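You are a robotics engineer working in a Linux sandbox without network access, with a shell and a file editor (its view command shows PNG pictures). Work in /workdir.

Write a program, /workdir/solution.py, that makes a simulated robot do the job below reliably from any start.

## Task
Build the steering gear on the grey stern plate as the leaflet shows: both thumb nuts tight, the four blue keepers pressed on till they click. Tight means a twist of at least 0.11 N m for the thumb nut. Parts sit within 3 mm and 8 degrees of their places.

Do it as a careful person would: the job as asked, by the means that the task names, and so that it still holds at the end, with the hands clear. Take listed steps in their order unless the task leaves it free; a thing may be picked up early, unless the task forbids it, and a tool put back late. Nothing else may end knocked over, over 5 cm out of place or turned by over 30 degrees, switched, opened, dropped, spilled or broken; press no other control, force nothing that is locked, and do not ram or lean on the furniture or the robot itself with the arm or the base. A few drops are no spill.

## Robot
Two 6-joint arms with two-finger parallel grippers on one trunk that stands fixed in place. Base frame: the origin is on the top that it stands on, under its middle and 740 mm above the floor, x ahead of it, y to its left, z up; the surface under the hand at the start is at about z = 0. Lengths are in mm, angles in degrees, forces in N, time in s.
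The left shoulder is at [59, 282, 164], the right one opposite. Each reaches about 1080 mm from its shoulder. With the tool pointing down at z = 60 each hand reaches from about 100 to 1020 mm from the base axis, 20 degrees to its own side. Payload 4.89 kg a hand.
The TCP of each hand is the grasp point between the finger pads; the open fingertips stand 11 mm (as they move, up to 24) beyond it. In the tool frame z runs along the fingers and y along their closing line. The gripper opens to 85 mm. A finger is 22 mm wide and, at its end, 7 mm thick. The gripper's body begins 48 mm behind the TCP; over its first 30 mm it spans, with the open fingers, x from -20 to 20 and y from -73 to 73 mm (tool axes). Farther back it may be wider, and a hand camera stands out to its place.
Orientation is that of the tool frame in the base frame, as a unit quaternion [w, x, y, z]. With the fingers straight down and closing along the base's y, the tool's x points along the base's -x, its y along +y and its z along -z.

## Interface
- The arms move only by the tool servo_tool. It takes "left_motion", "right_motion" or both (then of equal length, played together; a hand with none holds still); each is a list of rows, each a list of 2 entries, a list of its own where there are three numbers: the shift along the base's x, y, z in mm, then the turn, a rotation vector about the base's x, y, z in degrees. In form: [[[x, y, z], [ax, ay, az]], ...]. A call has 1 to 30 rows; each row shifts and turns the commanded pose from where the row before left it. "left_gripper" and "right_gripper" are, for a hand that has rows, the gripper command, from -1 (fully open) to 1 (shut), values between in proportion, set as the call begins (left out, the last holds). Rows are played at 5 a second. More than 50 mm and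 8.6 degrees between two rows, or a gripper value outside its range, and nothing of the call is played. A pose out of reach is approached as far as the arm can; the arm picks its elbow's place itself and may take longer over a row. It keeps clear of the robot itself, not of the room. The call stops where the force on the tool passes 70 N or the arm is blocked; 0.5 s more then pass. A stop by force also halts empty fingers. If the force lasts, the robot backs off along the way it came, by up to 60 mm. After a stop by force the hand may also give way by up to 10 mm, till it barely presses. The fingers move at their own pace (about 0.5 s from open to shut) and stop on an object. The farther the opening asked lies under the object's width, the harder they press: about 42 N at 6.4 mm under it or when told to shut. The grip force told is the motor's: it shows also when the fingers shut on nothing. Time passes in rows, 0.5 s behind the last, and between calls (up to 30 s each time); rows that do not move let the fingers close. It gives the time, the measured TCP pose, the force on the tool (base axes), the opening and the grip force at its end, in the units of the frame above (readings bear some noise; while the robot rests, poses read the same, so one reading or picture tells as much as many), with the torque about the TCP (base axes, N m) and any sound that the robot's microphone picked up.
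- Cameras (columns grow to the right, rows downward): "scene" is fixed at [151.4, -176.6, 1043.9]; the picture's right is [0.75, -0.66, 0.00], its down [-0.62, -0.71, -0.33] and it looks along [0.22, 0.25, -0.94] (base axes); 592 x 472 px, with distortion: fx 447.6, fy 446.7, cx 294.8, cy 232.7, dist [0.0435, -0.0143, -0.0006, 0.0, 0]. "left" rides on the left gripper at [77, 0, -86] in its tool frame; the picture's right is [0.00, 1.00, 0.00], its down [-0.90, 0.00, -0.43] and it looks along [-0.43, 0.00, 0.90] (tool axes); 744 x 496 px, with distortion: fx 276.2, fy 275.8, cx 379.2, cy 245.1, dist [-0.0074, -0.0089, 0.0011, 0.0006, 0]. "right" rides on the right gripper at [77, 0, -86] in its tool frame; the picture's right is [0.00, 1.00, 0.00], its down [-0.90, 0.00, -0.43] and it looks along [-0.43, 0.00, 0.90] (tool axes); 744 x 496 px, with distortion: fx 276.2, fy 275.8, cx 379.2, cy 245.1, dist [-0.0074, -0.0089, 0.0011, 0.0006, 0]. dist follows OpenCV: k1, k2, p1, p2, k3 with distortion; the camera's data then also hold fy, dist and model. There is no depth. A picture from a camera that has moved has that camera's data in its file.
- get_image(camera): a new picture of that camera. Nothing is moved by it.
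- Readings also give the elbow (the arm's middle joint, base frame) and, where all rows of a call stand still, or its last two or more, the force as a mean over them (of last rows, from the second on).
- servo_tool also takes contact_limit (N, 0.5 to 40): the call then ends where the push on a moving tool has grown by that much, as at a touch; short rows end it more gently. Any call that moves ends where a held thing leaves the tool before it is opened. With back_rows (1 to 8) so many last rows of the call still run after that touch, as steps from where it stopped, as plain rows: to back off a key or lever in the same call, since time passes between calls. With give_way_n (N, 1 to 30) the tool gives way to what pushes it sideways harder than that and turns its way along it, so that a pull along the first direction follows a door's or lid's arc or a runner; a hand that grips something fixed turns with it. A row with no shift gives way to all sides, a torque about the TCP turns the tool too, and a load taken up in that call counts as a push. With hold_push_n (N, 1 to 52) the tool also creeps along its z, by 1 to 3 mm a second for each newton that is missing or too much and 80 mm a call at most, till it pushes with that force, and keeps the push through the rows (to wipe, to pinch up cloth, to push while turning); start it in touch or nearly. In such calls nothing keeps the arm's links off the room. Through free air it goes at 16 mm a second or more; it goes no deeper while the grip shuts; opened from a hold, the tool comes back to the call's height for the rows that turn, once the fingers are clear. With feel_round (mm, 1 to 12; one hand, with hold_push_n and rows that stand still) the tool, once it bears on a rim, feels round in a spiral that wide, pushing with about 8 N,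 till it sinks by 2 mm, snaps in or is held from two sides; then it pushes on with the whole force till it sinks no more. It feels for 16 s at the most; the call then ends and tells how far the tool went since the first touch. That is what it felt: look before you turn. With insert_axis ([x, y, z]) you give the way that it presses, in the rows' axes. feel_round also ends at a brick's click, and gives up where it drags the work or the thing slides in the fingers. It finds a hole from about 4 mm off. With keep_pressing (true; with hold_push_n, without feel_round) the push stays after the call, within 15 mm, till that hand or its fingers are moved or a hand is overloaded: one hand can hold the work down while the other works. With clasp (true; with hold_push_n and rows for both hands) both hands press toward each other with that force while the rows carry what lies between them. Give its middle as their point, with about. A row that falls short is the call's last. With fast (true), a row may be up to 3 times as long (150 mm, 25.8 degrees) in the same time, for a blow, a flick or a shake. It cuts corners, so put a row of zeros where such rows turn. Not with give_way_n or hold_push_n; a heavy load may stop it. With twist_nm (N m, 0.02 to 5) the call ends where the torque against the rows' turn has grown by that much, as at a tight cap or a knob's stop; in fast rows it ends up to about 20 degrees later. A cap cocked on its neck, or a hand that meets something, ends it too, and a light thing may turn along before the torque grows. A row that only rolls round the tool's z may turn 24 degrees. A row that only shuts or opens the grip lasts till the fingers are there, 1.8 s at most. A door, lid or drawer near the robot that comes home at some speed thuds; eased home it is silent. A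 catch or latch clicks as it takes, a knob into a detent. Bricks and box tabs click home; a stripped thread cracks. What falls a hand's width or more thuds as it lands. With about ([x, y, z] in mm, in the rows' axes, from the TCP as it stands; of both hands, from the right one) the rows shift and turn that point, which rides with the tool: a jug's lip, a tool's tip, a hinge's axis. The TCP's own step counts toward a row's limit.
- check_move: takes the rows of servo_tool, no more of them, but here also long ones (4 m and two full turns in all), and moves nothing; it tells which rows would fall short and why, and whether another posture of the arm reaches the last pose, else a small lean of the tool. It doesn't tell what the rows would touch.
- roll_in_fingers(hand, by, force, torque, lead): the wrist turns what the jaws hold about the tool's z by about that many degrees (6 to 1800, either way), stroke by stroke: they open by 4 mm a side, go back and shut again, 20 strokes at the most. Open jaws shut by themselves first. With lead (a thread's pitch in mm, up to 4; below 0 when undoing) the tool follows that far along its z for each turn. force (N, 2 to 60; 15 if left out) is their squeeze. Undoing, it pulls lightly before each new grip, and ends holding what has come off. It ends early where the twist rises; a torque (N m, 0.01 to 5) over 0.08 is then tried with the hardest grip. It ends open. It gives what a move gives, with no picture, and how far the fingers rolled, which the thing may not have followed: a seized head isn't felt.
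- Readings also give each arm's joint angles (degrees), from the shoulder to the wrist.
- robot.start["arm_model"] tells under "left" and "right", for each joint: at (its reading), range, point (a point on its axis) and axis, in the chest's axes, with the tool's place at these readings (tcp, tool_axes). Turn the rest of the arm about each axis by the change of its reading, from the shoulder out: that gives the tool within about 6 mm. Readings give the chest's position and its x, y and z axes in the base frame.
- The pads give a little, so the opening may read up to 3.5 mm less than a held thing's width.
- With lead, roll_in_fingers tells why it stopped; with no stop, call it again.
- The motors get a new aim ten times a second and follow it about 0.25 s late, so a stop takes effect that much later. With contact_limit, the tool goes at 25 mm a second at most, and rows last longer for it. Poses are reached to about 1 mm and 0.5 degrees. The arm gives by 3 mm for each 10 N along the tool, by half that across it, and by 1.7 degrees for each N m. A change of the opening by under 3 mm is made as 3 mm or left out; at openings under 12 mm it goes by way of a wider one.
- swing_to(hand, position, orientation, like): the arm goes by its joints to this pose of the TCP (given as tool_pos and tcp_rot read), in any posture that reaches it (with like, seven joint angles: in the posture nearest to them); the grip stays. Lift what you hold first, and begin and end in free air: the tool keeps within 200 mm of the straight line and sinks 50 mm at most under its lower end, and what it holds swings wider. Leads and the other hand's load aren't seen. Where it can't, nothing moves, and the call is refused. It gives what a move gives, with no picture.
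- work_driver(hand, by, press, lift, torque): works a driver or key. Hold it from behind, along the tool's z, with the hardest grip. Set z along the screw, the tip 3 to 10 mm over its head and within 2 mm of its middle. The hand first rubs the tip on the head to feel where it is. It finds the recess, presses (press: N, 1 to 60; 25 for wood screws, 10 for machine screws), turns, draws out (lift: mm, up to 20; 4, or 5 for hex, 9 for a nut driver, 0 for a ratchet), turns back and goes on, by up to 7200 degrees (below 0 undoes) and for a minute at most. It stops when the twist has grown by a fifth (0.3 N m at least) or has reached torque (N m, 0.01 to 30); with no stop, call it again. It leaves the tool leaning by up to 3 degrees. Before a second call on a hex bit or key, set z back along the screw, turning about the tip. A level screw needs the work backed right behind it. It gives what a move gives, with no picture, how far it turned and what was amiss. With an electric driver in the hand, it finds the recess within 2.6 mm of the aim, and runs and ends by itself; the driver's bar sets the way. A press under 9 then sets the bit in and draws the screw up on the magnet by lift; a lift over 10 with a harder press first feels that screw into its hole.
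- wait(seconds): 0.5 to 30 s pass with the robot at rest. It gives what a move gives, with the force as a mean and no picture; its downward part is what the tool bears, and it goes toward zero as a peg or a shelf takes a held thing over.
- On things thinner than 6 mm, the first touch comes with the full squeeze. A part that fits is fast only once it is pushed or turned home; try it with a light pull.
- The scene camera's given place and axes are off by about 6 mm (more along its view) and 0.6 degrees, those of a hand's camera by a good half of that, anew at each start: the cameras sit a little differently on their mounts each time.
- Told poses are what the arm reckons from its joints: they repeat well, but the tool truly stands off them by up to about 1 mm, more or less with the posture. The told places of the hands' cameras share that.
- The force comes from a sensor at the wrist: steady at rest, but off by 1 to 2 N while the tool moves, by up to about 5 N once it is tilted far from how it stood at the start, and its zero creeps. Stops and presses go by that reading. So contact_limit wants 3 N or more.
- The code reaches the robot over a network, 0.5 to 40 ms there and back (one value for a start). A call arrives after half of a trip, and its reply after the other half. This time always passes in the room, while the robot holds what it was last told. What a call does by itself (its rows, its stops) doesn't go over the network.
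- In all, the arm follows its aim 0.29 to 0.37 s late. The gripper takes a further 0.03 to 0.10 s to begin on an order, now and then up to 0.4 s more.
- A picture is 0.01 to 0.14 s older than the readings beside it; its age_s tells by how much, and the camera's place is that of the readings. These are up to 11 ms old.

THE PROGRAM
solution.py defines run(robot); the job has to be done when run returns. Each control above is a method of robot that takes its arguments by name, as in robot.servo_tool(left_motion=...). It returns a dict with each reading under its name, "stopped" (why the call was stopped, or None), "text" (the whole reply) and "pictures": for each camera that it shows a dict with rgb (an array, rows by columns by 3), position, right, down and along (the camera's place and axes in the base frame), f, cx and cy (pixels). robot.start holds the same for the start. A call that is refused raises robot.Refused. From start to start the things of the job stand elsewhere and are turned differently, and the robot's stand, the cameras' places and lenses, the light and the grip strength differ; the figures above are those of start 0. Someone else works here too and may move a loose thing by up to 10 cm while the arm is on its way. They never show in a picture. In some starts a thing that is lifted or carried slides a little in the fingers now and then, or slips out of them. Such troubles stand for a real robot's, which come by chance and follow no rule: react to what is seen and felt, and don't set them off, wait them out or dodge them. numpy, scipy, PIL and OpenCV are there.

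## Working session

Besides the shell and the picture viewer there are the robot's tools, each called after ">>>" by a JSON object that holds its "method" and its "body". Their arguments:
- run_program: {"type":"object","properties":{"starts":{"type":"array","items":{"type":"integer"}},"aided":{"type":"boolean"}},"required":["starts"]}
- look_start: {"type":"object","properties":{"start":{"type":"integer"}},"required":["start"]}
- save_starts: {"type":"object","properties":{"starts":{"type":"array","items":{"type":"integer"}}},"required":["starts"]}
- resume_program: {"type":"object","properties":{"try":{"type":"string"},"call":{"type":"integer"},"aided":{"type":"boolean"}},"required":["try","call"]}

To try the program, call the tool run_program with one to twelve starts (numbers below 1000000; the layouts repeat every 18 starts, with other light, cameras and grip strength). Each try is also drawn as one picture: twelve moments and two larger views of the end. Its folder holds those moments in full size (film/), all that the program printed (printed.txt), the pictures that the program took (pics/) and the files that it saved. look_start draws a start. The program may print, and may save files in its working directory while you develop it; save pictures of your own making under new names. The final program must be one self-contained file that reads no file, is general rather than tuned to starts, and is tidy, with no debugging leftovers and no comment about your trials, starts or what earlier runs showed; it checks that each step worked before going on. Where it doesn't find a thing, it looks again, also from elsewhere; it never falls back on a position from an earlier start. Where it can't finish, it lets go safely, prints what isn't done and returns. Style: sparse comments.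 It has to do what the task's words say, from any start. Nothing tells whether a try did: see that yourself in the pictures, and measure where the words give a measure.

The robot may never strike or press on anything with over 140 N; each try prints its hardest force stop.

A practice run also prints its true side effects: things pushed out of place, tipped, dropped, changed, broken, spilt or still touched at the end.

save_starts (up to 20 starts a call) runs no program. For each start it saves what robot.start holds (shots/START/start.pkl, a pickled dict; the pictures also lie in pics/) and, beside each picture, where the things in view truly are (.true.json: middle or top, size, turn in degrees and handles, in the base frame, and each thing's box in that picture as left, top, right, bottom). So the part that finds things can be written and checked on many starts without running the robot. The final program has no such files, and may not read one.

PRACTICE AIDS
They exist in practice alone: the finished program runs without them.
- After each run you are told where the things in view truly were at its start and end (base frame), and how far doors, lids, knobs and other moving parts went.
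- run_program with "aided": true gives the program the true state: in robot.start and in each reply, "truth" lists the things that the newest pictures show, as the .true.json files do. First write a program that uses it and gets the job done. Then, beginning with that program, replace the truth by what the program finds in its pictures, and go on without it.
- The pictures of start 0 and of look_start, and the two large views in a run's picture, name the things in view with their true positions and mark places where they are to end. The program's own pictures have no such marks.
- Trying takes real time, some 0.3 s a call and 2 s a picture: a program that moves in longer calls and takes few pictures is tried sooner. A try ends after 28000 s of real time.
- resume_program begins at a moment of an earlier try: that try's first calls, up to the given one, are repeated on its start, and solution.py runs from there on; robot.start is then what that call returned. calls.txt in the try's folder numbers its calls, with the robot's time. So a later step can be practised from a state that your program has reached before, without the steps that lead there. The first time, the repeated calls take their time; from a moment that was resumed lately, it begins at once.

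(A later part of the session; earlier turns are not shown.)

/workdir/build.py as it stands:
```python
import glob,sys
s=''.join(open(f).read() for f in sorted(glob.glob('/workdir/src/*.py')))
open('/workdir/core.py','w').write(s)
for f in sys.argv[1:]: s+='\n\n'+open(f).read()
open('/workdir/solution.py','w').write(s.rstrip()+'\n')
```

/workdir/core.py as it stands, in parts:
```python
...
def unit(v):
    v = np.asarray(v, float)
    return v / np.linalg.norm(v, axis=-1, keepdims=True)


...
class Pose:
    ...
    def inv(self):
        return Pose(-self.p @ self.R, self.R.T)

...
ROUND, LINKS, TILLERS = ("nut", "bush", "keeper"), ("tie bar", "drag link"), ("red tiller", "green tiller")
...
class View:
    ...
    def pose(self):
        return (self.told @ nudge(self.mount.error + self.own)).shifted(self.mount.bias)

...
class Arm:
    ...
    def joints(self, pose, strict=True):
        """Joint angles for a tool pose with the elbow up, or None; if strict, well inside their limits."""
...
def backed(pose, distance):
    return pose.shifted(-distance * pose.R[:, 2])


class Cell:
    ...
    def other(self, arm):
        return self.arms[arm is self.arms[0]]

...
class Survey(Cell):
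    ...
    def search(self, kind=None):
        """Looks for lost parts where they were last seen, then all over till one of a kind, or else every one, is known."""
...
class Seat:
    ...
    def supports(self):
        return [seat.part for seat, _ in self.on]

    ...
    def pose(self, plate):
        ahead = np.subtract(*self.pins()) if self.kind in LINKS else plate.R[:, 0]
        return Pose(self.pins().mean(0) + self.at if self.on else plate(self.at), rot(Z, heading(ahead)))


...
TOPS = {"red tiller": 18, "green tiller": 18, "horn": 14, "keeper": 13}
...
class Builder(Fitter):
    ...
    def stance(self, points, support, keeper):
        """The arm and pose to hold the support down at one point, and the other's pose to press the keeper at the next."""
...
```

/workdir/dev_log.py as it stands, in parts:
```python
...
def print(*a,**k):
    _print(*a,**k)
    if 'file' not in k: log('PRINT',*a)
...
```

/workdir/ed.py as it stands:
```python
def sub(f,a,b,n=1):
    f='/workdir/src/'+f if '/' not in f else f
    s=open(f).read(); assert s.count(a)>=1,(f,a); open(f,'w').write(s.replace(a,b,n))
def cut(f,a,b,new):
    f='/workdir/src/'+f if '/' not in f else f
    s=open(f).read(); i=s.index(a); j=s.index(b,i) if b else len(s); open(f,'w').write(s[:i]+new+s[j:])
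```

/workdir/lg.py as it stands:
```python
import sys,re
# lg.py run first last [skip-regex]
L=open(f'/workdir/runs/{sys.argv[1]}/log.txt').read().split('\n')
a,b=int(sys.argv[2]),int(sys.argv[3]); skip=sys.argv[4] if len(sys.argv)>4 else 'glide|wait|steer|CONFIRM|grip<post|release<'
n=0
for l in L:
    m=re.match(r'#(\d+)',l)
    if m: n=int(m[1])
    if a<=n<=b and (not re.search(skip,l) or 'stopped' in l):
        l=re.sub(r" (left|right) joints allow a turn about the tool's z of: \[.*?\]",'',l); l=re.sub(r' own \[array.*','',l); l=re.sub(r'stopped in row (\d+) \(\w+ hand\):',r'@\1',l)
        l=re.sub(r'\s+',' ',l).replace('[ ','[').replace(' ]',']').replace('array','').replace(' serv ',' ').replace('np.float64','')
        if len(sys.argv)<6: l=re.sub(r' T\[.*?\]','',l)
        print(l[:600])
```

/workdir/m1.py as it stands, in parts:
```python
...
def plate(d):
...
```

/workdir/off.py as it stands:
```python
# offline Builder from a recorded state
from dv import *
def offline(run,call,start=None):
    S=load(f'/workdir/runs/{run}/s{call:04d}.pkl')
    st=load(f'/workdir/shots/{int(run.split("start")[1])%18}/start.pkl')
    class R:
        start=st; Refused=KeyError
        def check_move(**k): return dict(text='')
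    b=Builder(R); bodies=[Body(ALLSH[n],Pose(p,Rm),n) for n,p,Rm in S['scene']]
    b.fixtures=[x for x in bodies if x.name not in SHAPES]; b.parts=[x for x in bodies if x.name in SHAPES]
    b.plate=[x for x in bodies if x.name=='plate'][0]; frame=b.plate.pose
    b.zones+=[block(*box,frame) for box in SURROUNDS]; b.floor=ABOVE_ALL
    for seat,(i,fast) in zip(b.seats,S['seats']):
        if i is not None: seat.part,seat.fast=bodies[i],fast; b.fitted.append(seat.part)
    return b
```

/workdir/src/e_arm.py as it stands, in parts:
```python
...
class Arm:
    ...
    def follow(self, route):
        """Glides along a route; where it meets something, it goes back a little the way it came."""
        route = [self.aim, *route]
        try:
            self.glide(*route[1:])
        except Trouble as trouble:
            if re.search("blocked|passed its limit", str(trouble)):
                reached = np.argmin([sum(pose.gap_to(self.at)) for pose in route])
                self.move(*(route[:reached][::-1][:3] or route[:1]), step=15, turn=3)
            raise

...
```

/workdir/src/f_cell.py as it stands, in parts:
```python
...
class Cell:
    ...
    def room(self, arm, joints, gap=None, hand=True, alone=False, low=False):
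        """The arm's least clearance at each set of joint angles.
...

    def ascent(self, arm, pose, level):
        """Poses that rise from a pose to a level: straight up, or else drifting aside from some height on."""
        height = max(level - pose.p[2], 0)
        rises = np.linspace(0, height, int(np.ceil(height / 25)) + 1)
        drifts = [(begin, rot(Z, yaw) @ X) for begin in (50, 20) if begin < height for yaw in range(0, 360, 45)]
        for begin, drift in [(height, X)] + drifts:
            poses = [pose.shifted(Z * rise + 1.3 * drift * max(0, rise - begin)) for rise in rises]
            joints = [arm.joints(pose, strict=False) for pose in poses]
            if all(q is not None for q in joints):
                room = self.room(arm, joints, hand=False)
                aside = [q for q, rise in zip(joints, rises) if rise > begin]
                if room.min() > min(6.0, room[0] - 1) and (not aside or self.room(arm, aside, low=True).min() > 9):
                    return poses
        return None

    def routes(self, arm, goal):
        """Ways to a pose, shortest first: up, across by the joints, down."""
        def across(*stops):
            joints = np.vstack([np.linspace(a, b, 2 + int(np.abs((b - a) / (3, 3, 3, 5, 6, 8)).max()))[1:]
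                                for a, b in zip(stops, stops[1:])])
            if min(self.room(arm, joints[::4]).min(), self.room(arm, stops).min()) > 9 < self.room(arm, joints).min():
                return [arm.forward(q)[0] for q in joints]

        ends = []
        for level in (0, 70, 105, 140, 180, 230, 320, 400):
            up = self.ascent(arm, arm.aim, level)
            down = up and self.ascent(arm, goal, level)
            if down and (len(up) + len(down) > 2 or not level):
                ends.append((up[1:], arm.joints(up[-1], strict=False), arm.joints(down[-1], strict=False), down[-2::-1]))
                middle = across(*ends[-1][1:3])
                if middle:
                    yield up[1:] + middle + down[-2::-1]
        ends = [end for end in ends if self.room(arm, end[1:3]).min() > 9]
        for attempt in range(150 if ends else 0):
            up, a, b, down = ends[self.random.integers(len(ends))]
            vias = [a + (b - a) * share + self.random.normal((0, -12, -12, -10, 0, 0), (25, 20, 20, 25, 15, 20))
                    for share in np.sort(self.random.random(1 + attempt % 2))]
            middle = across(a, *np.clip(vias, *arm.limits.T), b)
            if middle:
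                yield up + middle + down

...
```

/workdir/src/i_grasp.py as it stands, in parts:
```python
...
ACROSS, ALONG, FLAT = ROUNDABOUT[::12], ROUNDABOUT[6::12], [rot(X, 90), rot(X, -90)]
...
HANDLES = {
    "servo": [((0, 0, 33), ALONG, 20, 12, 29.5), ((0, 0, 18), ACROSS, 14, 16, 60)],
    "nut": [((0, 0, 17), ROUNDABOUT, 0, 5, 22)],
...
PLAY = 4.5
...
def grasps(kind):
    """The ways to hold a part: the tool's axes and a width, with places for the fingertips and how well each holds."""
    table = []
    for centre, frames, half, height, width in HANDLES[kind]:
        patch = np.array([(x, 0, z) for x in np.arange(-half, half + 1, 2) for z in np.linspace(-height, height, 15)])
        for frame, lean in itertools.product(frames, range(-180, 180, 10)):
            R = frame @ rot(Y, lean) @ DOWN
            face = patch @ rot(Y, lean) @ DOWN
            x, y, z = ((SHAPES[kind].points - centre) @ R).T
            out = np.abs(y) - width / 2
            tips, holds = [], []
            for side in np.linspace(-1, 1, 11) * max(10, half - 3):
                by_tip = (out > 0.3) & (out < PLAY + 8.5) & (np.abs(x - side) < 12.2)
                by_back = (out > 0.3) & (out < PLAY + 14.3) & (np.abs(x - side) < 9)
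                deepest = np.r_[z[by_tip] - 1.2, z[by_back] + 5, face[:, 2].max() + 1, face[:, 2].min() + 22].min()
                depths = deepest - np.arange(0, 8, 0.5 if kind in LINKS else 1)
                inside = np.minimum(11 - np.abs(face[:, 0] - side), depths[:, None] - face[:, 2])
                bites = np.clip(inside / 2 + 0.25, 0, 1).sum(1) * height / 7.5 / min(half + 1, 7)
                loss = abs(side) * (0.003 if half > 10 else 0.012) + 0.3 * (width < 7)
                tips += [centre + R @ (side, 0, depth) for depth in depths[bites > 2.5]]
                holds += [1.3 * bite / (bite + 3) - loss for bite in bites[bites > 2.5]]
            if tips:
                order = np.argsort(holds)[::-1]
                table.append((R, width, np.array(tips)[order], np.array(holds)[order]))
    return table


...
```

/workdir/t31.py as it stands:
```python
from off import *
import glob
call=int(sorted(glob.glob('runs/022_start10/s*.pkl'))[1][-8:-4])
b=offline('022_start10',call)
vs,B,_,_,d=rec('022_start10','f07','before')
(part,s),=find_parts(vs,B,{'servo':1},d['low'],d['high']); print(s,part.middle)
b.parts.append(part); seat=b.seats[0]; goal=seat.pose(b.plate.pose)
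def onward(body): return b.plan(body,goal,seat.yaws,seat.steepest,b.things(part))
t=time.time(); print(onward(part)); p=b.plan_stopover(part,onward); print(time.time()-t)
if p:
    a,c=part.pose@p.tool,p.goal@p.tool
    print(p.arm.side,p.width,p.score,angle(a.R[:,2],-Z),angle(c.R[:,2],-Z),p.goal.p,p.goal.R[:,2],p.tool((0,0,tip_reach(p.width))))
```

```bash
cd /workdir && python3 lg.py 022_start16 1096 1135 'MEASURE|REVIEW' | cut -c1-200; grep -n "^11[01][0-9]\b\|^ *11[01][0-9]" runs/022_start16/calls.txt | head -20 | cut -c1-220
```

```text
#1096 1554s l wait press_on<in_line p[-59.03 25.8 111.49] F[-0.5 0.1 12.1] g0.0/29.4 
#1097 1556s l press_on<in_line p[-59. 25.48 116.89] F[-0.5 -0.7 0.9] g0.0/31.2 
#1098 1557s l press_on<in_line p[-27.15 25.7 148.74] F[-0.8 -1.1 0.8] g0.0/31.5 
#1099 1560s r press_on<in_line p[-103.2 25.76 108.15] F[1. 0.4 0.9] g0.0/31.1 
#1100 1561s r press_on<in_line p[-122.1 24.86 149.04] F[1.5 0.3 0.7] g0.0/31.9 
#1101 1562s l wait measure<measure p[-27.05 25.9 148.74] F[-0.7 -1.3 0.9] g0.0/31.3 
#1103 1564s r wait measure<measure p[-122.1 24.86 148.94] F[1.7 0. 0.9] g0.0/31.2 
STEP centre the linkage call 1104 t 1563.6 cpu 157
#1106 1571s r glide<follow p[-47.6 -2.22 232.5] F[0.7 0.9 0.4] g0.0/31.4 
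#1107 1572s r glide<follow p[-47.96 -0.94 178.11] F[-11.7 1.7 28.8] g0.0/31.3 
#1108 1573s r wait glide<follow p[-48.77 -0.94 176.51] F[-12.8 1.3 26.] g0.0/31.5 
#1110 1576s r glide<follow p[-46.33 -1.68 161.8] F[-5.5 1.7 14.3] g0.0/31.9 
#1111 1577s r wait glide<follow p[-46.34 -1.68 161.7] F[-5.4 1.4 14.5] g0.0/31.5 
PRINT Trouble while trying to centre the linkage: the gear doesn't stand amidships
#1112 1608s l wait withdraw<recover p[-26.97 26.22 144.74] F[5.4 -2.4 -12.9] g0.0/31.3 
#1113 1610s l withdraw<recover p[-20.34 26.52 151.01] F[-0.2 -0.9 1.] g0.0/30.6 @3 TOUCH (hand 
#1114 1611s l withdraw<recover p[-21.01 26.6 157.71] F[1.2 -1. -8.8] g0.0/31.5 
#1115 1612s r wait withdraw<recover p[-44.32 -1.29 165.89] F[-1.8 0.9 8.2] g0.0/31.6 
#1116 1612s r withdraw<recover p[-44.32 -1.29 165.89] F[-1.5 0.4 8.] g0.0/31.7 
STEP fit the tie bar call 1116 t 1612.5 cpu 245
FIND 0 {'drag link': 1, 'tie bar': 1} []
FIND 0 {'drag link': 1, 'tie bar': 1} []
FIND 0 {'drag link': 1, 'tie bar': 1} []
FIND 0 {'drag link': 1, 'tie bar': 1} []
FIND 0 {'drag link': 1, 'tie bar': 1} []
PRINT Trouble while trying to fit the tie bar: no tie bar is in sight
#1117 1644s l wait withdraw<recover p[-21.11 26.7 157.91] F[1.7 -1.1 -8.4] g0.0/31.5 
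#1118 1645s l withdraw<recover p[-13.27 26.8 165.48] F[0.6 -0.8 0.9] g0.0/31.4 @3 TOUCH (hand 
#1119 1646s l withdraw<recover p[-13.37 26.3 165.57] F[2.8 0. 0.5] g0.0/30.9 
#1120 1647s r wait withdraw<recover p[-44.82 -1.99 165.49] F[-3. -0.2 -1.] g0.0/30.6 
#1121 1648s r withdraw<recover p[-44.82 -1.99 165.49] F[-3. -0.1 -0.6] g0.0/31.3 
#1123 1654s r glide<follow p[-46.71 -1.1 166.9] F[0.2 0.7 0.2] g0.0/31.5 
#1124 1655s r wait look_from<look_round p[-46.91 -1. 167.1] F[0.2 0.5 0.2] g0.0/31.3 
#1127 1661s r glide<follow p[-50.51 -2.32 167.61] F[1.2 0.4 1.3] g0.0/32.1 
#1128 1662s r wait look_from<look_round p[-50.61 -2.32 167.11] F[0.6 0.5 1.3] g0.0/31.1 
#1131 1666s r glide<follow p[-50.52 1.78 167.03] F[0.2 0.3 0.6] g0.0/31.4 
#1132 1666s r wait look_from<look_round p[-50.72 1.78 167.03] F[0.2 0.3 0.7] g0.0/31.8 
#1135 1677s r glide<follow p[-126.78 -62.73 420.58] F[1.7 0.5 1.1] g0.0/31.7 
1100:1100 1561.4 s servo_tool
1101:1101 1562.5 s wait
1102:1102 1562.5 s get_image
1103:1103 1563.6 s wait
1104:1104 1563.6 s get_image
1105:1105 1564.0 s check_move
1106:1106 1570.7 s servo_tool
1107:1107 1571.8 s servo_tool
1108:1108 1572.8 s wait
1109:1109 1573.0 s check_move
1110:1110 1576.1 s servo_tool
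1111:1111 1577.1 s wait
1112:1112 1608.2 s wait
1113:1113 1609.5 s servo_tool
1114:1114 1610.6 s servo_tool
1115:1115 1611.6 s wait
1116:1116 1612.5 s servo_tool
1117:1117 1643.5 s wait
1118:1118 1645.0 s servo_tool
1119:1119 1645.9 s servo_tool
```

```bash
cd /workdir && for s in 13 11 12 14 15; do echo "== $s"; grep -n "PRINT" runs/022_start$s/log.txt | cut -c1-120; done; n=$(grep -n "didn't arrive: None" runs/022_start13/log.txt | cut -d: -f1); sed -n "$((n-12)),$((n+14))p" runs/022_start13/log.txt | sed -E "s/ (left|right) joints allow a turn about the tool's z of: \[[^]]*\]//g; s/  */ /g; s/own \[array.*//" | cut -c1-240
```

```text
== 13
69:PRINT Trouble while trying to fit the servo: the left arm didn't arrive: None
387:PRINT Trouble while trying to fit the red tiller: the red tiller isn't in the fingers
1092:PRINT The steering gear is built.
== 11
440:PRINT Trouble while trying to fit the horn: the right arm finds no way
942:PRINT The steering gear is built.
== 12
374:PRINT Trouble while trying to fit the red tiller: the fingers met something on the way to the red tiller
494:PRINT Trouble while trying to fit the green tiller: the right arm didn't arrive: stopped in row 18 (right hand): the
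621:PRINT Trouble while trying to fit the tie bar: the right arm didn't arrive: stopped in row 3 (right hand): the held 
672:PRINT Trouble while trying to fit the tie bar: the tie bar doesn't sit well in the fingers
1108:PRINT The steering gear is built.
== 14
373:PRINT Trouble while trying to fit the red tiller: the fingers met something on the way to the red tiller
487:PRINT Trouble while trying to fit the green tiller: the green tiller isn't in the fingers
1324:PRINT The steering gear is built.
== 15
512:PRINT Trouble while trying to fit the green tiller: the fingers met something on the way to the green tiller
629:PRINT Trouble while trying to fit the horn: the right arm didn't arrive: stopped in row 11 (right hand): the held th
1213:PRINT The steering gear is built.
#147 120s r wait look_from<sweep p[-202.9 -347.82 195.17] F[ 0.2 -0.2 0.8] T[ 0.03 0.03 -0.01] g85.1/0.0 
FIND 22 {'drag link': 1, 'tie bar': 1, 'red tiller': 1, 'green tiller': 1, 'servo': 1, 'bush': 2, 'keeper': 4, 'horn': 1, 'nut': 2} [('drag', 0.85, array([85., -0., 14.]), 4), ('tie ', 0.89, array([125., 2., 14.]), 1), ('red ', 0.85, array(
STEP fit the servo call 148 t 119.5 cpu 63
PICK servo at [-160.28 -385.61 -1.25] left lean 0/0 score 1.04 tip [ 0. 0. 23.] to [-100. 40. 12.] cpu 64
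#149 151s l serv grip<take p[-204.79 194.5 194.71] F[0.2 0.4 0.2] T[-0.04 0.05 0.01] g39.3/0.0 
#151 153s r serv glide<follow p[ 40.25 -358.55 419.75] F[-0.4 -0.6 0.8] T[0.07 0. 0.03] g85.1/0.0 
#153 159s l serv glide<follow p[-160.88 -386.15 135.13] F[0. 0.3 0.4] T[-0.05 0.01 0.03] g39.3/0.1 
#154 160s l serv glide<take p[-160.18 -385.65 135.13] F[0.2 0.3 0.3] T[-0.06 0.04 0.03] g39.3/0.0 
#155 160s l wait take<pick p[-160.18 -385.75 135.13] F[0. 0.2 0.3] T[-0.06 0.01 0.02] g39.3/0.0 
CONFIRM *serv 0.86/403 d0.7
#157 162s l serv glide<take p[-159.84 -385.77 108.23] F[0.4 0.1 0.2] T[-0.04 0.07 0.03] g39.3/0.0 left hand out of reach, approached as far as the arm can: row 2 (row 2: the arm would meet the other arm; short by 12.0 mm and 0.0 degrees)
#158 163s l wait glide<take p[-159.84 -385.87 108.43] F[ 0.1 0.1 -0.1] T[-0.05 0.02 0.02] g39.3/0.1 
PRINT Trouble while trying to fit the servo: the left arm didn't arrive: None
#159 164s l wait withdraw<recover p[-159.84 -385.87 108.43] F[ 0. -0.1 -0.1] T[-0.02 0.02 0.02] g39.3/0.1 
#160 166s l serv withdraw<recover p[-159.87 -385.46 138.53] F[ 0.2 0.2 -0.4] T[-0.05 0.03 0. ] g39.3/0.1 
#161 167s l serv withdraw<recover p[-160.02 -385.52 159.43] F[-0.1 0.1 -0.6] T[-0.03 0.01 -0.02] g39.3/0.0 
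#162 168s r wait withdraw<recover p[ 39.75 -358.55 419.45] F[-0.4 -0.2 0.8] T[0.04 0. 0.01] g85.1/0.0 
#163 169s r serv withdraw<recover p[ 39.75 -358.55 419.45] F[-0.5 -0.3 0.6] T[ 0.05 -0.03 0.01] g85.1/0.1 
STEP fit the servo call 163 t 168.8 cpu 64
PICK servo at [-160.33 -385.61 -1.24] left lean 0/0 score 1.04 tip [ 0. 0. 23.] to [-100. 40. 12.] cpu 64
#164 170s l serv grip<take p[-160.02 -385.52 159.23] F[ 0.1 0. -0.6] T[-0.01 0.03 -0.01] g39.3/0.1 
#166 176s r serv glide<follow p[-433.94 -334.29 624.78] F[ 0.2 -0.8 1.5] T[-0.16 -0.04 0.14] g85.1/0.1 
#167 179s r serv glide<follow p[-250.51 -122.68 420.58] F[-0.4 -0.3 1.3] T[-0.04 -0.02 0.01] g85.1/0.2 
#169 180s l serv glide<follow p[-160.38 -385.55 135.54] F[0.2 0.2 0.3] T[-0.04 0.04 0.01] g39.3/0.0 
#170 181s l serv glide<take p[-160.38 -385.45 135.74] F[0.1 0.3 0.6] T[-0.05 0.03 0.01] g39.3/0.0 
#171 182s l wait take<pick p[-160.38 -385.45 135.64] F[0. 0.3 0.5] T[-0.04 0.01 0.01] g39.3/0.1 
CONFIRM *serv 0.84/395 d0.5
```

```bash
cd /workdir && cat > around.sh <<'E'
#!/bin/bash
# around.sh run pattern before after [nth]
n=$(grep -n "$2" runs/$1/log.txt | sed -n "${5:-1}p" | cut -d: -f1); sed -n "$((n-$3)),$((n+$4))p" runs/$1/log.txt | sed -E "s/ (left|right) joints allow a turn about the tool's z of: \[[^]]*\]//g; s/  */ /g; s/own \[array.*//; s/ T\[[^]]*\]//; s/ serv / /; s/array//g; s/stopped in row/@/" | cut -c1-${W:-200}
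E
chmod +x around.sh; ./around.sh 022_start11 "finds no way" 12 1; echo; ./around.sh 022_start12 "met something" 13 0; echo;  ./around.sh 022_start14 "met something" 13 0; echo; ./around.sh 022_start15 "met something" 13 0
```

```text
#544 790s r grip<release p[ 0.51 -31.8 91.1 ] F[1.4 1.2 0.5] g25.2/0.0 
#545 792s r release<fit_part p[ 0.41 -22.11 98.91] F[1.5 1.2 0.1] g25.2/0.1 
#546 793s r release<fit_part p[ 0.12 -4.43 112.84] F[1.9 1.2 0. ] g25.2/0.0 
#547 794s l wait measure<measure p[ -99.59 -110.11 149.17] F[ 2.1 0.3 -0.8] g20.5/0.1 
#549 795s r wait measure<measure p[ 0.12 -4.43 112.84] F[1.5 1. 0.1] g25.2/0.0 
MEASURE m39 green tiller 0.79 at [ -0.36 -50.63 63.88] moved [-0.88 -0.04 -0.1 ] [ 1.16 -1.97 -0.27] tilt 2.4 sup [(([ -0.46, -49.58, 35.25]), '')] 
STEP fit the horn call 550 t 794.9 cpu 101
PICK horn at [-145.89 6.29 0.24] right lean 0/0 score 0.95 tip [0. 0. 2.] to [ -23.12 -311.42 2.48] cpu 105
#551 800s r grip<take p[ 0.12 -4.43 112.84] F[1.7 1.3 0.1] g25.2/0.1 
#556 801s l glide<follow p[ -99.37 -110.36 188.57] F[ 2.7 0.2 -1.1] g20.5/0.0 left hand out of reach, approached as far as the arm can: row 2 (row 2: the arm would meet the other arm; short by 9.0 mm 
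#557 802s l glide<follow p[ -99.77 -111.16 188.77] F[ 2.2 0.4 -1. ] g20.5/0.1 left hand out of reach, approached as far as the arm can: row 1 (row 1: the arm would meet the other arm; short by 22.0 mm
#558 803s l wait glide<follow p[ -99.77 -111.16 188.67] F[ 2.3 0.3 -1.3] g20.5/0.1 
PRINT Trouble while trying to fit the horn: the right arm finds no way
#644 823s l wait withdraw<recover p[ -99.77 -111.16 188.67] F[ 2.1 0.5 -1. ] g20.5/0.0 

#479 682s l glide<follow p[ 71.68 27.62 130.82] F[-0.2 -0.8 0.3] g13.7/0.1 
#480 685s l glide<follow p[ 92.47 8.92 114.69] F[ 0.1 -0.7 0.3] g13.7/0.0 
#481 686s l glide<take p[ 92.37 8.92 114.89] F[ 0.3 -0.9 0.2] g13.7/0.0 
#482 687s l wait take<pick p[ 92.37 8.92 114.89] F[ 0.2 -0.5 0.8] g13.7/0.0 
CONFIRM drag 0.91/237 d0.3 tie 0.92/254 d0.5 *red 0.88/289 d0.6 keep 0.88/56 d0.7 keep 0.97/21 d0.4
#484 689s l glide<take p[71.25 7.8 59.87] F[ 0.6 -0.7 0.9] g13.7/0.0 
#485 690s l wait take<pick p[71.35 7.9 60.07] F[ 0.5 -0.9 1.1] g13.7/0.0 
CONFIRM drag 0.84/117 d0.3 tie 0.89/151 d0.5 *red 0.88/209 d0.4 keep 0.87/88 d0.8 keep 0.00/0 d0.0
#487 691s l glide<take p[69.33 7.61 54.38] F[ 0.4 -0.6 0.3] g13.7/0.0 
#488 693s l feel<take p[61.04 7.64 33.31] F[ 0.3 -0.5 0.3] g13.7/0.1 
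#489 694s l feel<take p[60.64 7.34 32.31] F[ 0.5 -0.5 -0.3] g13.7/0.2 @ 4 (left hand): TOUCH
#490 695s l take<pick p[60.64 7.24 33.31] F[ 0.2 -1.1 -0.1] g13.7/0.0 
#491 696s l take<pick p[72.98 8.48 67.77] F[ 0.3 -0.8 -0.1] g13.7/0.0 
PRINT Trouble while trying to fit the red tiller: the fingers met something on the way to the red tiller

#466 697s l grip<take p[ -0.85 -49.08 113.99] F[-1. 0.1 0. ] g24.8/0.2 
#468 700s r glide<follow p[ 38.44 -220.83 339.76] F[ 1.3 0.7 -0.5] g19.6/0.0 
#470 704s l glide<follow p[ 63.63 204.13 119.89] F[-1. 0.7 0.9] g24.8/0.0 
#471 705s l glide<take p[ 63.63 204.13 119.99] F[-1.1 0.9 0.9] g24.8/0.0 
#472 706s l wait take<pick p[ 63.63 204.13 119.99] F[-1. 0.8 0.8] g24.8/0.1 
CONFIRM *red 0.90/295 d0.6 keep 0.00/0 d0.0
#474 707s l glide<take p[ 64.76 201.96 62.09] F[-0.4 0.4 1. ] g24.8/0.0 
#475 708s l wait take<pick p[ 64.76 202.06 62.09] F[-0.3 0.3 0.8] g24.8/0.1 
CONFIRM *red 0.81/235 d0.6 keep 0.00/0 d0.0
#477 709s l glide<take p[ 64.65 200.77 56.78] F[-0.4 0.5 0.9] g24.8/0.1 
#478 711s l feel<take p[ 63.58 201.1 37.39] F[-1.4 0.4 1.8] g24.8/0.1 @ 6 (left hand): TOUCH
#479 712s l take<pick p[ 62.78 201.2 38.19] F[-0.7 0. 0.9] g24.8/0.0 
#480 714s l take<pick p[ 64.09 200.84 69.49] F[-1.2 0.2 0. ] g24.8/0.0 
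PRINT Trouble while trying to fit the red tiller: the fingers met something on the way to the red tiller

#628 1006s l grip<take p[-53.17 -35.56 137.69] F[-1.6 3.4 0.6] g24.8/0.1 
#630 1010s r glide<follow p[ 158.61 -308.82 339.43] F[-0.2 0.2 -0.8] g25.3/0.1 
#632 1014s l glide<follow p[ -29.77 -156.88 114.35] F[-0.4 1.4 0.6] g24.8/0.2 
#633 1016s l glide<take p[ -29.77 -156.98 114.65] F[-0.4 1.7 0.7] g24.8/0.0 
#634 1016s l wait take<pick p[ -29.77 -156.98 114.55] F[-0.4 1.1 0.6] g24.8/0.1 
CONFIRM *gree 0.86/397 d1.2
#636 1018s l glide<take p[ -23.42 -138.96 57.98] F[-0.7 1.1 0.6] g24.8/0.2 
#637 1019s l wait take<pick p[ -23.52 -138.86 57.98] F[-0.8 1.2 0.8] g24.8/0.1 
CONFIRM *gree 0.80/395 d0.7
#639 1020s l glide<take p[ -23.93 -137.35 52.49] F[-1.1 1.2 0.6] g24.8/0.1 
#640 1022s l feel<take p[ -21.94 -131.62 36.6 ] F[-1.2 0.4 0.9] g24.8/0.2 @ 6 (left hand): TOUCH
#641 1023s l take<pick p[ -21.94 -131.62 36.6 ] F[-0.7 0.7 0.7] g24.8/0.2 
#642 1024s l take<pick p[ -24.82 -140.38 64.98] F[-0.3 1.7 -0.6] g24.8/0.0 
PRINT Trouble while trying to fit the green tiller: the fingers met something on the way to the green tiller
```

```bash
cd /workdir && W=260 ./around.sh 022_start13 "isn't in the fingers" 17 0 | grep -v "wait take\|follow"; echo; W=260 ./around.sh 022_start14 "isn't in the fingers" 18 0 | grep -v "wait take\|follow"; grep -h "PICK" runs/022_start14/log.txt | sed 's/  */ /g' | sed -n 6,16p | cut -c1-170; echo; W=300 ./around.sh 022_start12 "doesn't sit well" 4 0; grep -h "PICK tie\|FIND 4 {'tie" runs/022_start12/log.txt | sed 's/  */ /g' | cut -c1-170
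```

```text
PICK red tiller at [-77.93 152.25 12.59] left lean 62/30 score -0.53 tip [-1.74 6.5 8.56] to [-0.08 49.36 64.07] cpu 92
#491 681s l grip<take p[ -0.43 -54.58 113.75] F[ 0.1 0.4 -1.5] g24.4/0.0 
#495 690s l glide<take p[-54.64 259.08 73.54] F[1.3 0.4 1.1] g24.4/0.0 
CONFIRM *red 0.91/286 d0.6
#498 692s l glide<take p[-65.84 208.87 45.32] F[1.3 1.2 1.3] g24.4/0.0 
CONFIRM *red 0.89/285 d0.8
#501 694s l glide<take p[-65.55 204.28 41.9 ] F[1.6 1. 1.2] g24.4/0.0 
#502 696s l feel<take p[-69.89 185.32 31.26] F[2. 1. 0.9] g24.4/0.0 
#503 697s l feel<take p[-70.09 183.62 30.55] F[1.8 1. 1.7] g24.4/0.0 @ 4 (left hand): TOUCH
#504 698s l take<pick p[-70.09 183.72 30.55] F[1.6 1.1 1.4] g24.4/0.1 
#505 699s l grip<take p[-70.09 183.82 30.75] F[1.7 0.8 1. ] g0.0/28.2 
#506 700s l glide<pick p[-70.08 183.9 36.85] F[1.3 0.4 0.3] g0.0/28.3 
#507 702s l glide<pick p[-69.8 183.81 67.05] F[1.7 0.8 0.3] g0.0/29.0 
PRINT Trouble while trying to fit the red tiller: the red tiller isn't in the fingers

#603 911s r wait measure<measure p[ 1.11 87.09 120.22] F[ 2.3 3.5 -1.8] g25.2/0.0 
MEASURE m39 red tiller 0.78 at [-0.18 49.53 63.89] moved [-0.43 -0.29 -0.47] [ 1.25 0.3 -0.74] tilt 1.3 sup [(([-0.34, 49.87, 35.43]), '')] 
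STEP fit the green tiller call 604 t 910.6 cpu 131
PICK green tiller at [ 63.51 -162.08 10.79] right lean 3/0 score 0.65 tip [ -0. -1. -14.] to [ 67.9 -364.49 9.86] cpu 136
#605 918s r grip<take p[ 1.11 87.09 120.12] F[ 2.3 3.8 -1.8] g15.1/0.1 
#608 924s r glide<take p[ 74.56 -149.65 123.19] F[ 1.3 1. -0.4] g15.1/0.0 
CONFIRM drag 0.78/294 d0.8 tie 0.00/0 d0.0 *gree 0.80/384 d0.6 keep 0.90/90 d1.0
#611 927s r glide<take p[ 75.18 -151.93 65.68] F[ 1.5 1.4 -0.2] g15.1/0.0 
CONFIRM drag 0.00/0 d0.0 tie 0.00/0 d0.0 *gree 0.80/387 d0.6 keep 0.00/0 d0.0
#614 929s r glide<take p[ 75.26 -151.81 60.08] F[1.1 1.1 0. ] g15.1/0.1 
#615 931s r feel<take p[ 75.8 -153.76 37.17] F[1.4 1.4 0.1] g15.1/0.0 
#616 932s r feel<take p[ 75.79 -153.85 33.17] F[ 1.2 1.7 -0.4] g15.1/0.0 
#617 934s r grip<take p[ 76.19 -153.55 34.67] F[1.7 1.7 4.1] g0.0/22.5 
#618 935s r glide<pick p[ 75.9 -153.47 39.27] F[ 1.9 1. -0.7] g0.0/23.4 
#619 936s r glide<pick p[ 75.61 -153.83 69.28] F[ 1.3 1.3 -1.3] g0.0/23.9 
PRINT Trouble while trying to fit the green tiller: the green tiller isn't in the fingers
PICK red tiller at [ 61.47 185.31 7.21] left lean 1/0 score 0.65 tip [-0. -1. 16.9] to [ 75.22 -336.45 9.89] cpu 99
PICK red tiller at [ 61.77 184.93 7.65] right lean 3/0 score 0.68 tip [-0. -1. 16.9] to [ 77.51 -307.2 9.95] cpu 112
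PICK red tiller at [ 76.35 -307.41 6.43] right lean 51/40 score -0.15 tip [0. 2.53 8.81] to [ 0.42 49.73 63.74] cpu 116
PICK green tiller at [ 63.51 -162.08 10.79] right lean 3/0 score 0.65 tip [ -0. -1. -14.] to [ 67.9 -364.49 9.86] cpu 136
PICK green tiller at [ 63.16 -161.73 10.85] right lean 4/0 score 0.64 tip [ -0. -1. -14.] to [ 67.9 -364.49 9.86] cpu 156
PICK green tiller at [ 67.47 -363.91 6.7 ] right lean 51/40 score -0.11 tip [0. 2.53 8.81] to [ -0.09 -49.78 64.08] cpu 160
PICK horn at [-178.65 -220.5 -0.04] left lean 1/0 score 0.80 tip [0. 0. 5.7] to [-100.42 25.98 63.99] cpu 172
PICK tie bar at [124.89 7.8 12.06] right lean 1/0 score 0.76 tip [ 0. 0. -1.] to [-40.05 1.22 68. ] cpu 176
PICK drag link at [88.3 -5.72 12.4 ] left lean 2/0 score 0.67 tip [-15. 0. -1.] to [-71.09 -10.93 66.49] cpu 180
PICK keeper at [ 132.13 -124.83 -0.58] left lean 0/0 score 0.85 tip [0. 0. 3.6] to [-41.89 50.19 73.17] cpu 186
PICK keeper at [ -15.08 -281.96 -0.99] right lean 2/0 score 0.85 tip [0. 0. 3.6] to [-43.8 -52.78 69.94] cpu 197

#858 1233s r glide<follow p[ 11.92 -76.31 123.34] F[ 0. 0.3 -0.6] g20.9/0.0 
#859 1234s l wait measure<measure p[-40.39 0.22 119.21] F[ 0.9 -0.2 -0.4] g10.1/41.6 
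#861 1235s r wait measure<measure p[ 12.12 -76.31 123.54] F[-0.1 0.3 -0.9] g20.9/0.1 
MEASURE m61 tie bar 0.86 at [-40.89 0.69 96.19] moved [0.06 0.78 0.44] [ 0.02 25.29 -0.26] tilt 25.2 sup [(([-0.61, 49.19, 63.23]), np.float64(-1.2)), (([ -1.1 , -49.77, 63.44]), np.float64(0.0))] 
PRINT Trouble while trying to fit the tie bar: the tie bar doesn't sit well in the fingers
PICK tie bar at [135. 0.42 11.92] right lean 1/0 score 0.76 tip [ 0. 0. -1.] to [-40.67 0.74 67.7 ] cpu 151
FIND 4 {'tie bar': 1} [('tie ', 0.79, array([135., 0., 16.]), 27)]
PICK tie bar at [136. 0.15 13.92] left lean 27/0 score 0.61 tip [ 0. 0. -1.] to [-40.62 0.3 67.74] cpu 156
FIND 4 {'tie bar': 1} [('tie ', 0.81, array([ 8., -357., 2.]), 4)]
PICK tie bar at [ 7.78 -356.84 -0.42] left lean 4/0 score 0.53 tip [0. 0. 1.] to [-40.58 0.29 67.62] cpu 166
```

```bash
cd /workdir && grep -h "PICK .*tiller" runs/02[12]_start*/log.txt | grep -E "to \[ *-?[01]\.[0-9]* +-?[45][0-9]\." | sed -E 's/.*(lean [0-9/]*) score ([-0-9.]*).*/\2 \1/' | sort -n | tr '\n' ';'; echo
python3 - <<'E'
from ed import *
sub('i_grasp.py','''((0, 0, 18), ACROSS, 14, 16, 60)],''','''((0, 0, 18), ACROSS, 14, 16, 60), ((0, 13, 23.2), FLAT, 14, 15, 46.3)],''')
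cut('i_grasp.py','''            for side in np.linspace(-1, 1, 11)''','''            if tips:''','''            past = face[:, 2].max() + 1 + 3 * abs(np.sin(np.radians(lean))) * (half == 0)
            for side in np.linspace(-1, 1, 11) * max(10, half - 3):
                deepest, safe = [min(past, face[:, 2].min() + 22,
                                     *z[(out > 0.3) & (out < PLAY + 8.5) & (np.abs(x - side) < 11 + margin)] - 1.2,
                                     *z[(out > 0.3) & (out < PLAY + 14.3) & (np.abs(x - side) < 8 + margin)] + 5)
                                 for margin in (1.1, 2.4)]
                depths = deepest - np.arange(0, 8, 0.5 if kind in LINKS else 1)
                inside = np.minimum(11 - np.abs(face[:, 0] - side), depths[:, None] - face[:, 2])
                bites = np.clip(inside / 2 + 0.25, 0, 1).sum(1) * height / 7.5 / min(half + 1, 7)
                loss = abs(side) * (0.003 if half > 10 else 0.012) + 0.3 * (width < 7) + 0.08 * (depths > safe + 1)
                loss += 0.015 * np.minimum(past - depths, 3) * (half == 0)
                tips += [centre + R @ (side, 0, depth) for depth in depths[bites > 2.5]]
                holds += list((1.3 * bites / (bites + 3) - loss)[bites > 2.5])
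''')
sub('f_cell.py','''    def ascent(self, arm, pose, level):
        """Poses that rise from a pose to a level: straight up, or else drifting aside from some height on."""
''','''    def ascent(self, arm, pose, level, least=-np.inf):
        """Poses that rise from a pose to a level, never with less room than least: straight up, or else drifting aside."""
''')
sub('f_cell.py','if room.min() > min(6.0, room[0] - 1) and','if room.min() > np.clip(room[0] - 1, least, 6) and')
sub('f_cell.py','down = up and self.ascent(arm, goal, level)','down = up and self.ascent(arm, goal, level, least=0)')
sub('e_arm.py','''            if re.search("blocked|passed its limit", str(trouble)):''','''            if "left the tool" not in str(trouble):''')
E
cat t17.py; sed -n '/def grasps/,/return table/p' src/i_grasp.py
```

```text
-0.53 lean 62/30;-0.36 lean 31/60;-0.33 lean 41/50;-0.32 lean 42/50;-0.31 lean 41/50;-0.27 lean 40/50;-0.27 lean 40/50;-0.27 lean 41/50;-0.21 lean 39/50;-0.21 lean 42/50;-0.18 lean 49/40;-0.17 lean 54/40;-0.16 lean 50/40;-0.15 lean 39/50;-0.15 lean 51/40;-0.12 lean 60/30;-0.11 lean 48/40;-0.11 lean 50/40;-0.11 lean 51/40;-0.10 lean 50/40;-0.09 lean 50/40;-0.08 lean 49/40;-0.06 lean 50/40;-0.06 lean 59/30;-0.05 lean 49/40;-0.05 lean 58/30;-0.05 lean 58/30;-0.04 lean 58/30;-0.04 lean 58/30;-0.04 lean 60/30;-0.03 lean 49/40;-0.02 lean 58/30;-0.02 lean 60/30;-0.01 lean 59/30;-0.01 lean 60/30;0.00 lean 48/40;0.07 lean 60/30;0.83 lean 10/10;
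from off import *
b=offline('020_start4',1218)
P0=b.plate.pose; poses={id(x):x.pose for x in b.parts+b.fixtures}
for at in ((320,-30),(370,70),(320,70),(370,-30),(320,20),(370,20)):
  T=Pose((*at,0))@P0.inv()
  for x in b.parts+b.fixtures:
    if x.name!='trunk': x.pose=T@poses[id(x)]
  for seat in b.seats[-4:]:
    keeper=seat.part; support,=seat.supports()
    away = unit((support.pose.p - keeper.pose.p) * (1, 1, 0))
    points=np.array([support.pose(Z * TOPS[support.name]) + 4.5 * away, keeper.pose(Z * TOPS["keeper"])])
    t=time.time(); a,h,p=b.stance(points,support,keeper)
    print(at,support.name,round(time.time()-t,1),a.side,[(round(heading(-x.R[:,2])),round(angle(x.R[:,2],-Z))) for x in (h,p)],round(gripper_at(h, 0)[0].clearance(gripper_at(p, 0)[0], 19),1))
def grasps(kind):
    """The ways to hold a part: the tool's axes and a width, with places for the fingertips and how well each holds."""
    table = []
    for centre, frames, half, height, width in HANDLES[kind]:
        patch = np.array([(x, 0, z) for x in np.arange(-half, half + 1, 2) for z in np.linspace(-height, height, 15)])
        for frame, lean in itertools.product(frames, range(-180, 180, 10)):
            R = frame @ rot(Y, lean) @ DOWN
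            face = patch @ rot(Y, lean) @ DOWN
            x, y, z = ((SHAPES[kind].points - centre) @ R).T
            out = np.abs(y) - width / 2
            tips, holds = [], []
            past = face[:, 2].max() + 1 + 3 * abs(np.sin(np.radians(lean))) * (half == 0)
            for side in np.linspace(-1, 1, 11) * max(10, half - 3):
                deepest, safe = [min(past, face[:, 2].min() + 22,
                                     *z[(out > 0.3) & (out < PLAY + 8.5) & (np.abs(x - side) < 11 + margin)] - 1.2,
                                     *z[(out > 0.3) & (out < PLAY + 14.3) & (np.abs(x - side) < 8 + margin)] + 5)
                                 for margin in (1.1, 2.4)]
                depths = deepest - np.arange(0, 8, 0.5 if kind in LINKS else 1)
                inside = np.minimum(11 - np.abs(face[:, 0] - side), depths[:, None] - face[:, 2])
                bites = np.clip(inside / 2 + 0.25, 0, 1).sum(1) * height / 7.5 / min(half + 1, 7)
                loss = abs(side) * (0.003 if half > 10 else 0.012) + 0.3 * (width < 7) + 0.08 * (depths > safe + 1)
                loss += 0.015 * np.minimum(past - depths, 3) * (half == 0)
                tips += [centre + R @ (side, 0, depth) for depth in depths[bites > 2.5]]
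                holds += list((1.3 * bites / (bites + 3) - loss)[bites > 2.5])
            if tips:
                order = np.argsort(holds)[::-1]
                table.append((R, width, np.array(tips)[order], np.array(holds)[order]))
    return table
```

```bash
cd /workdir && python3 build.py && export OMP_NUM_THREADS=1 && python3 t31.py | tail -4 && cat > t32.py <<'E'
from off import *
b=offline('020_start4',1218)
P0=b.plate.pose; poses={id(x):x.pose for x in b.parts+b.fixtures}
for at in ((320,-30),(370,70),(320,70),(370,-30),(320,20),(370,20)):
  T=Pose((*at,0))@P0.inv()
  for x in b.parts+b.fixtures:
    if x.name!='trunk': x.pose=T@poses[id(x)]
  out=[]
  for seat in b.seats[-4:]:
    keeper=seat.part; support,=seat.supports()
    away = unit((support.pose.p - keeper.pose.p) * (1, 1, 0))
    points=np.array([support.pose(Z * TOPS[support.name]) + 4.5 * away, keeper.pose(Z * TOPS["keeper"])])
    b.spurned=[]
    for k in range(2):
        a,h,p=b.stance(points,support,keeper); o=b.other(a); a.opening=o.opening=0; keep=a.aim; a.aim=backed(h,50)
        out.append(round(float(b.room(o,[o.joints(backed(p,50))],hand=False)[0]),1)); a.aim=keep; b.spurned.append((o,p))
  print(at,out)
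E
python3 t32.py | tail -8
```

```text
0.7487728098780112 [ 182.49 -376.8    15.62]
None
2.6412410736083984
right 46.3 0.5027230829977817 40.06455951473084 40.00000000000001 [ 265.   -301.75   17.6 ] [0. 1. 0.] [-1.25 11.95 23.2 ]
(320, -30) [41.9, 41.9, 41.9, 41.9, 41.9, 41.9, 41.9, 41.9]
(370, 70) [41.9, 41.9, 41.9, 41.9, 41.9, 41.9, 41.9, 41.9]
(320, 70) [41.9, 41.9, 41.9, 41.9, 41.9, 41.9, 41.9, 41.9]
(370, -30) [41.9, 41.9, 41.9, 41.9, 41.9, 41.9, 41.9, 41.9]
(320, 20) [41.9, 41.9, 41.9, 41.9, 41.9, 41.9, 41.9, 41.9]
(370, 20) [41.9, 41.9, 41.9, 41.9, 41.9, 41.9, 41.9, 41.9]
```

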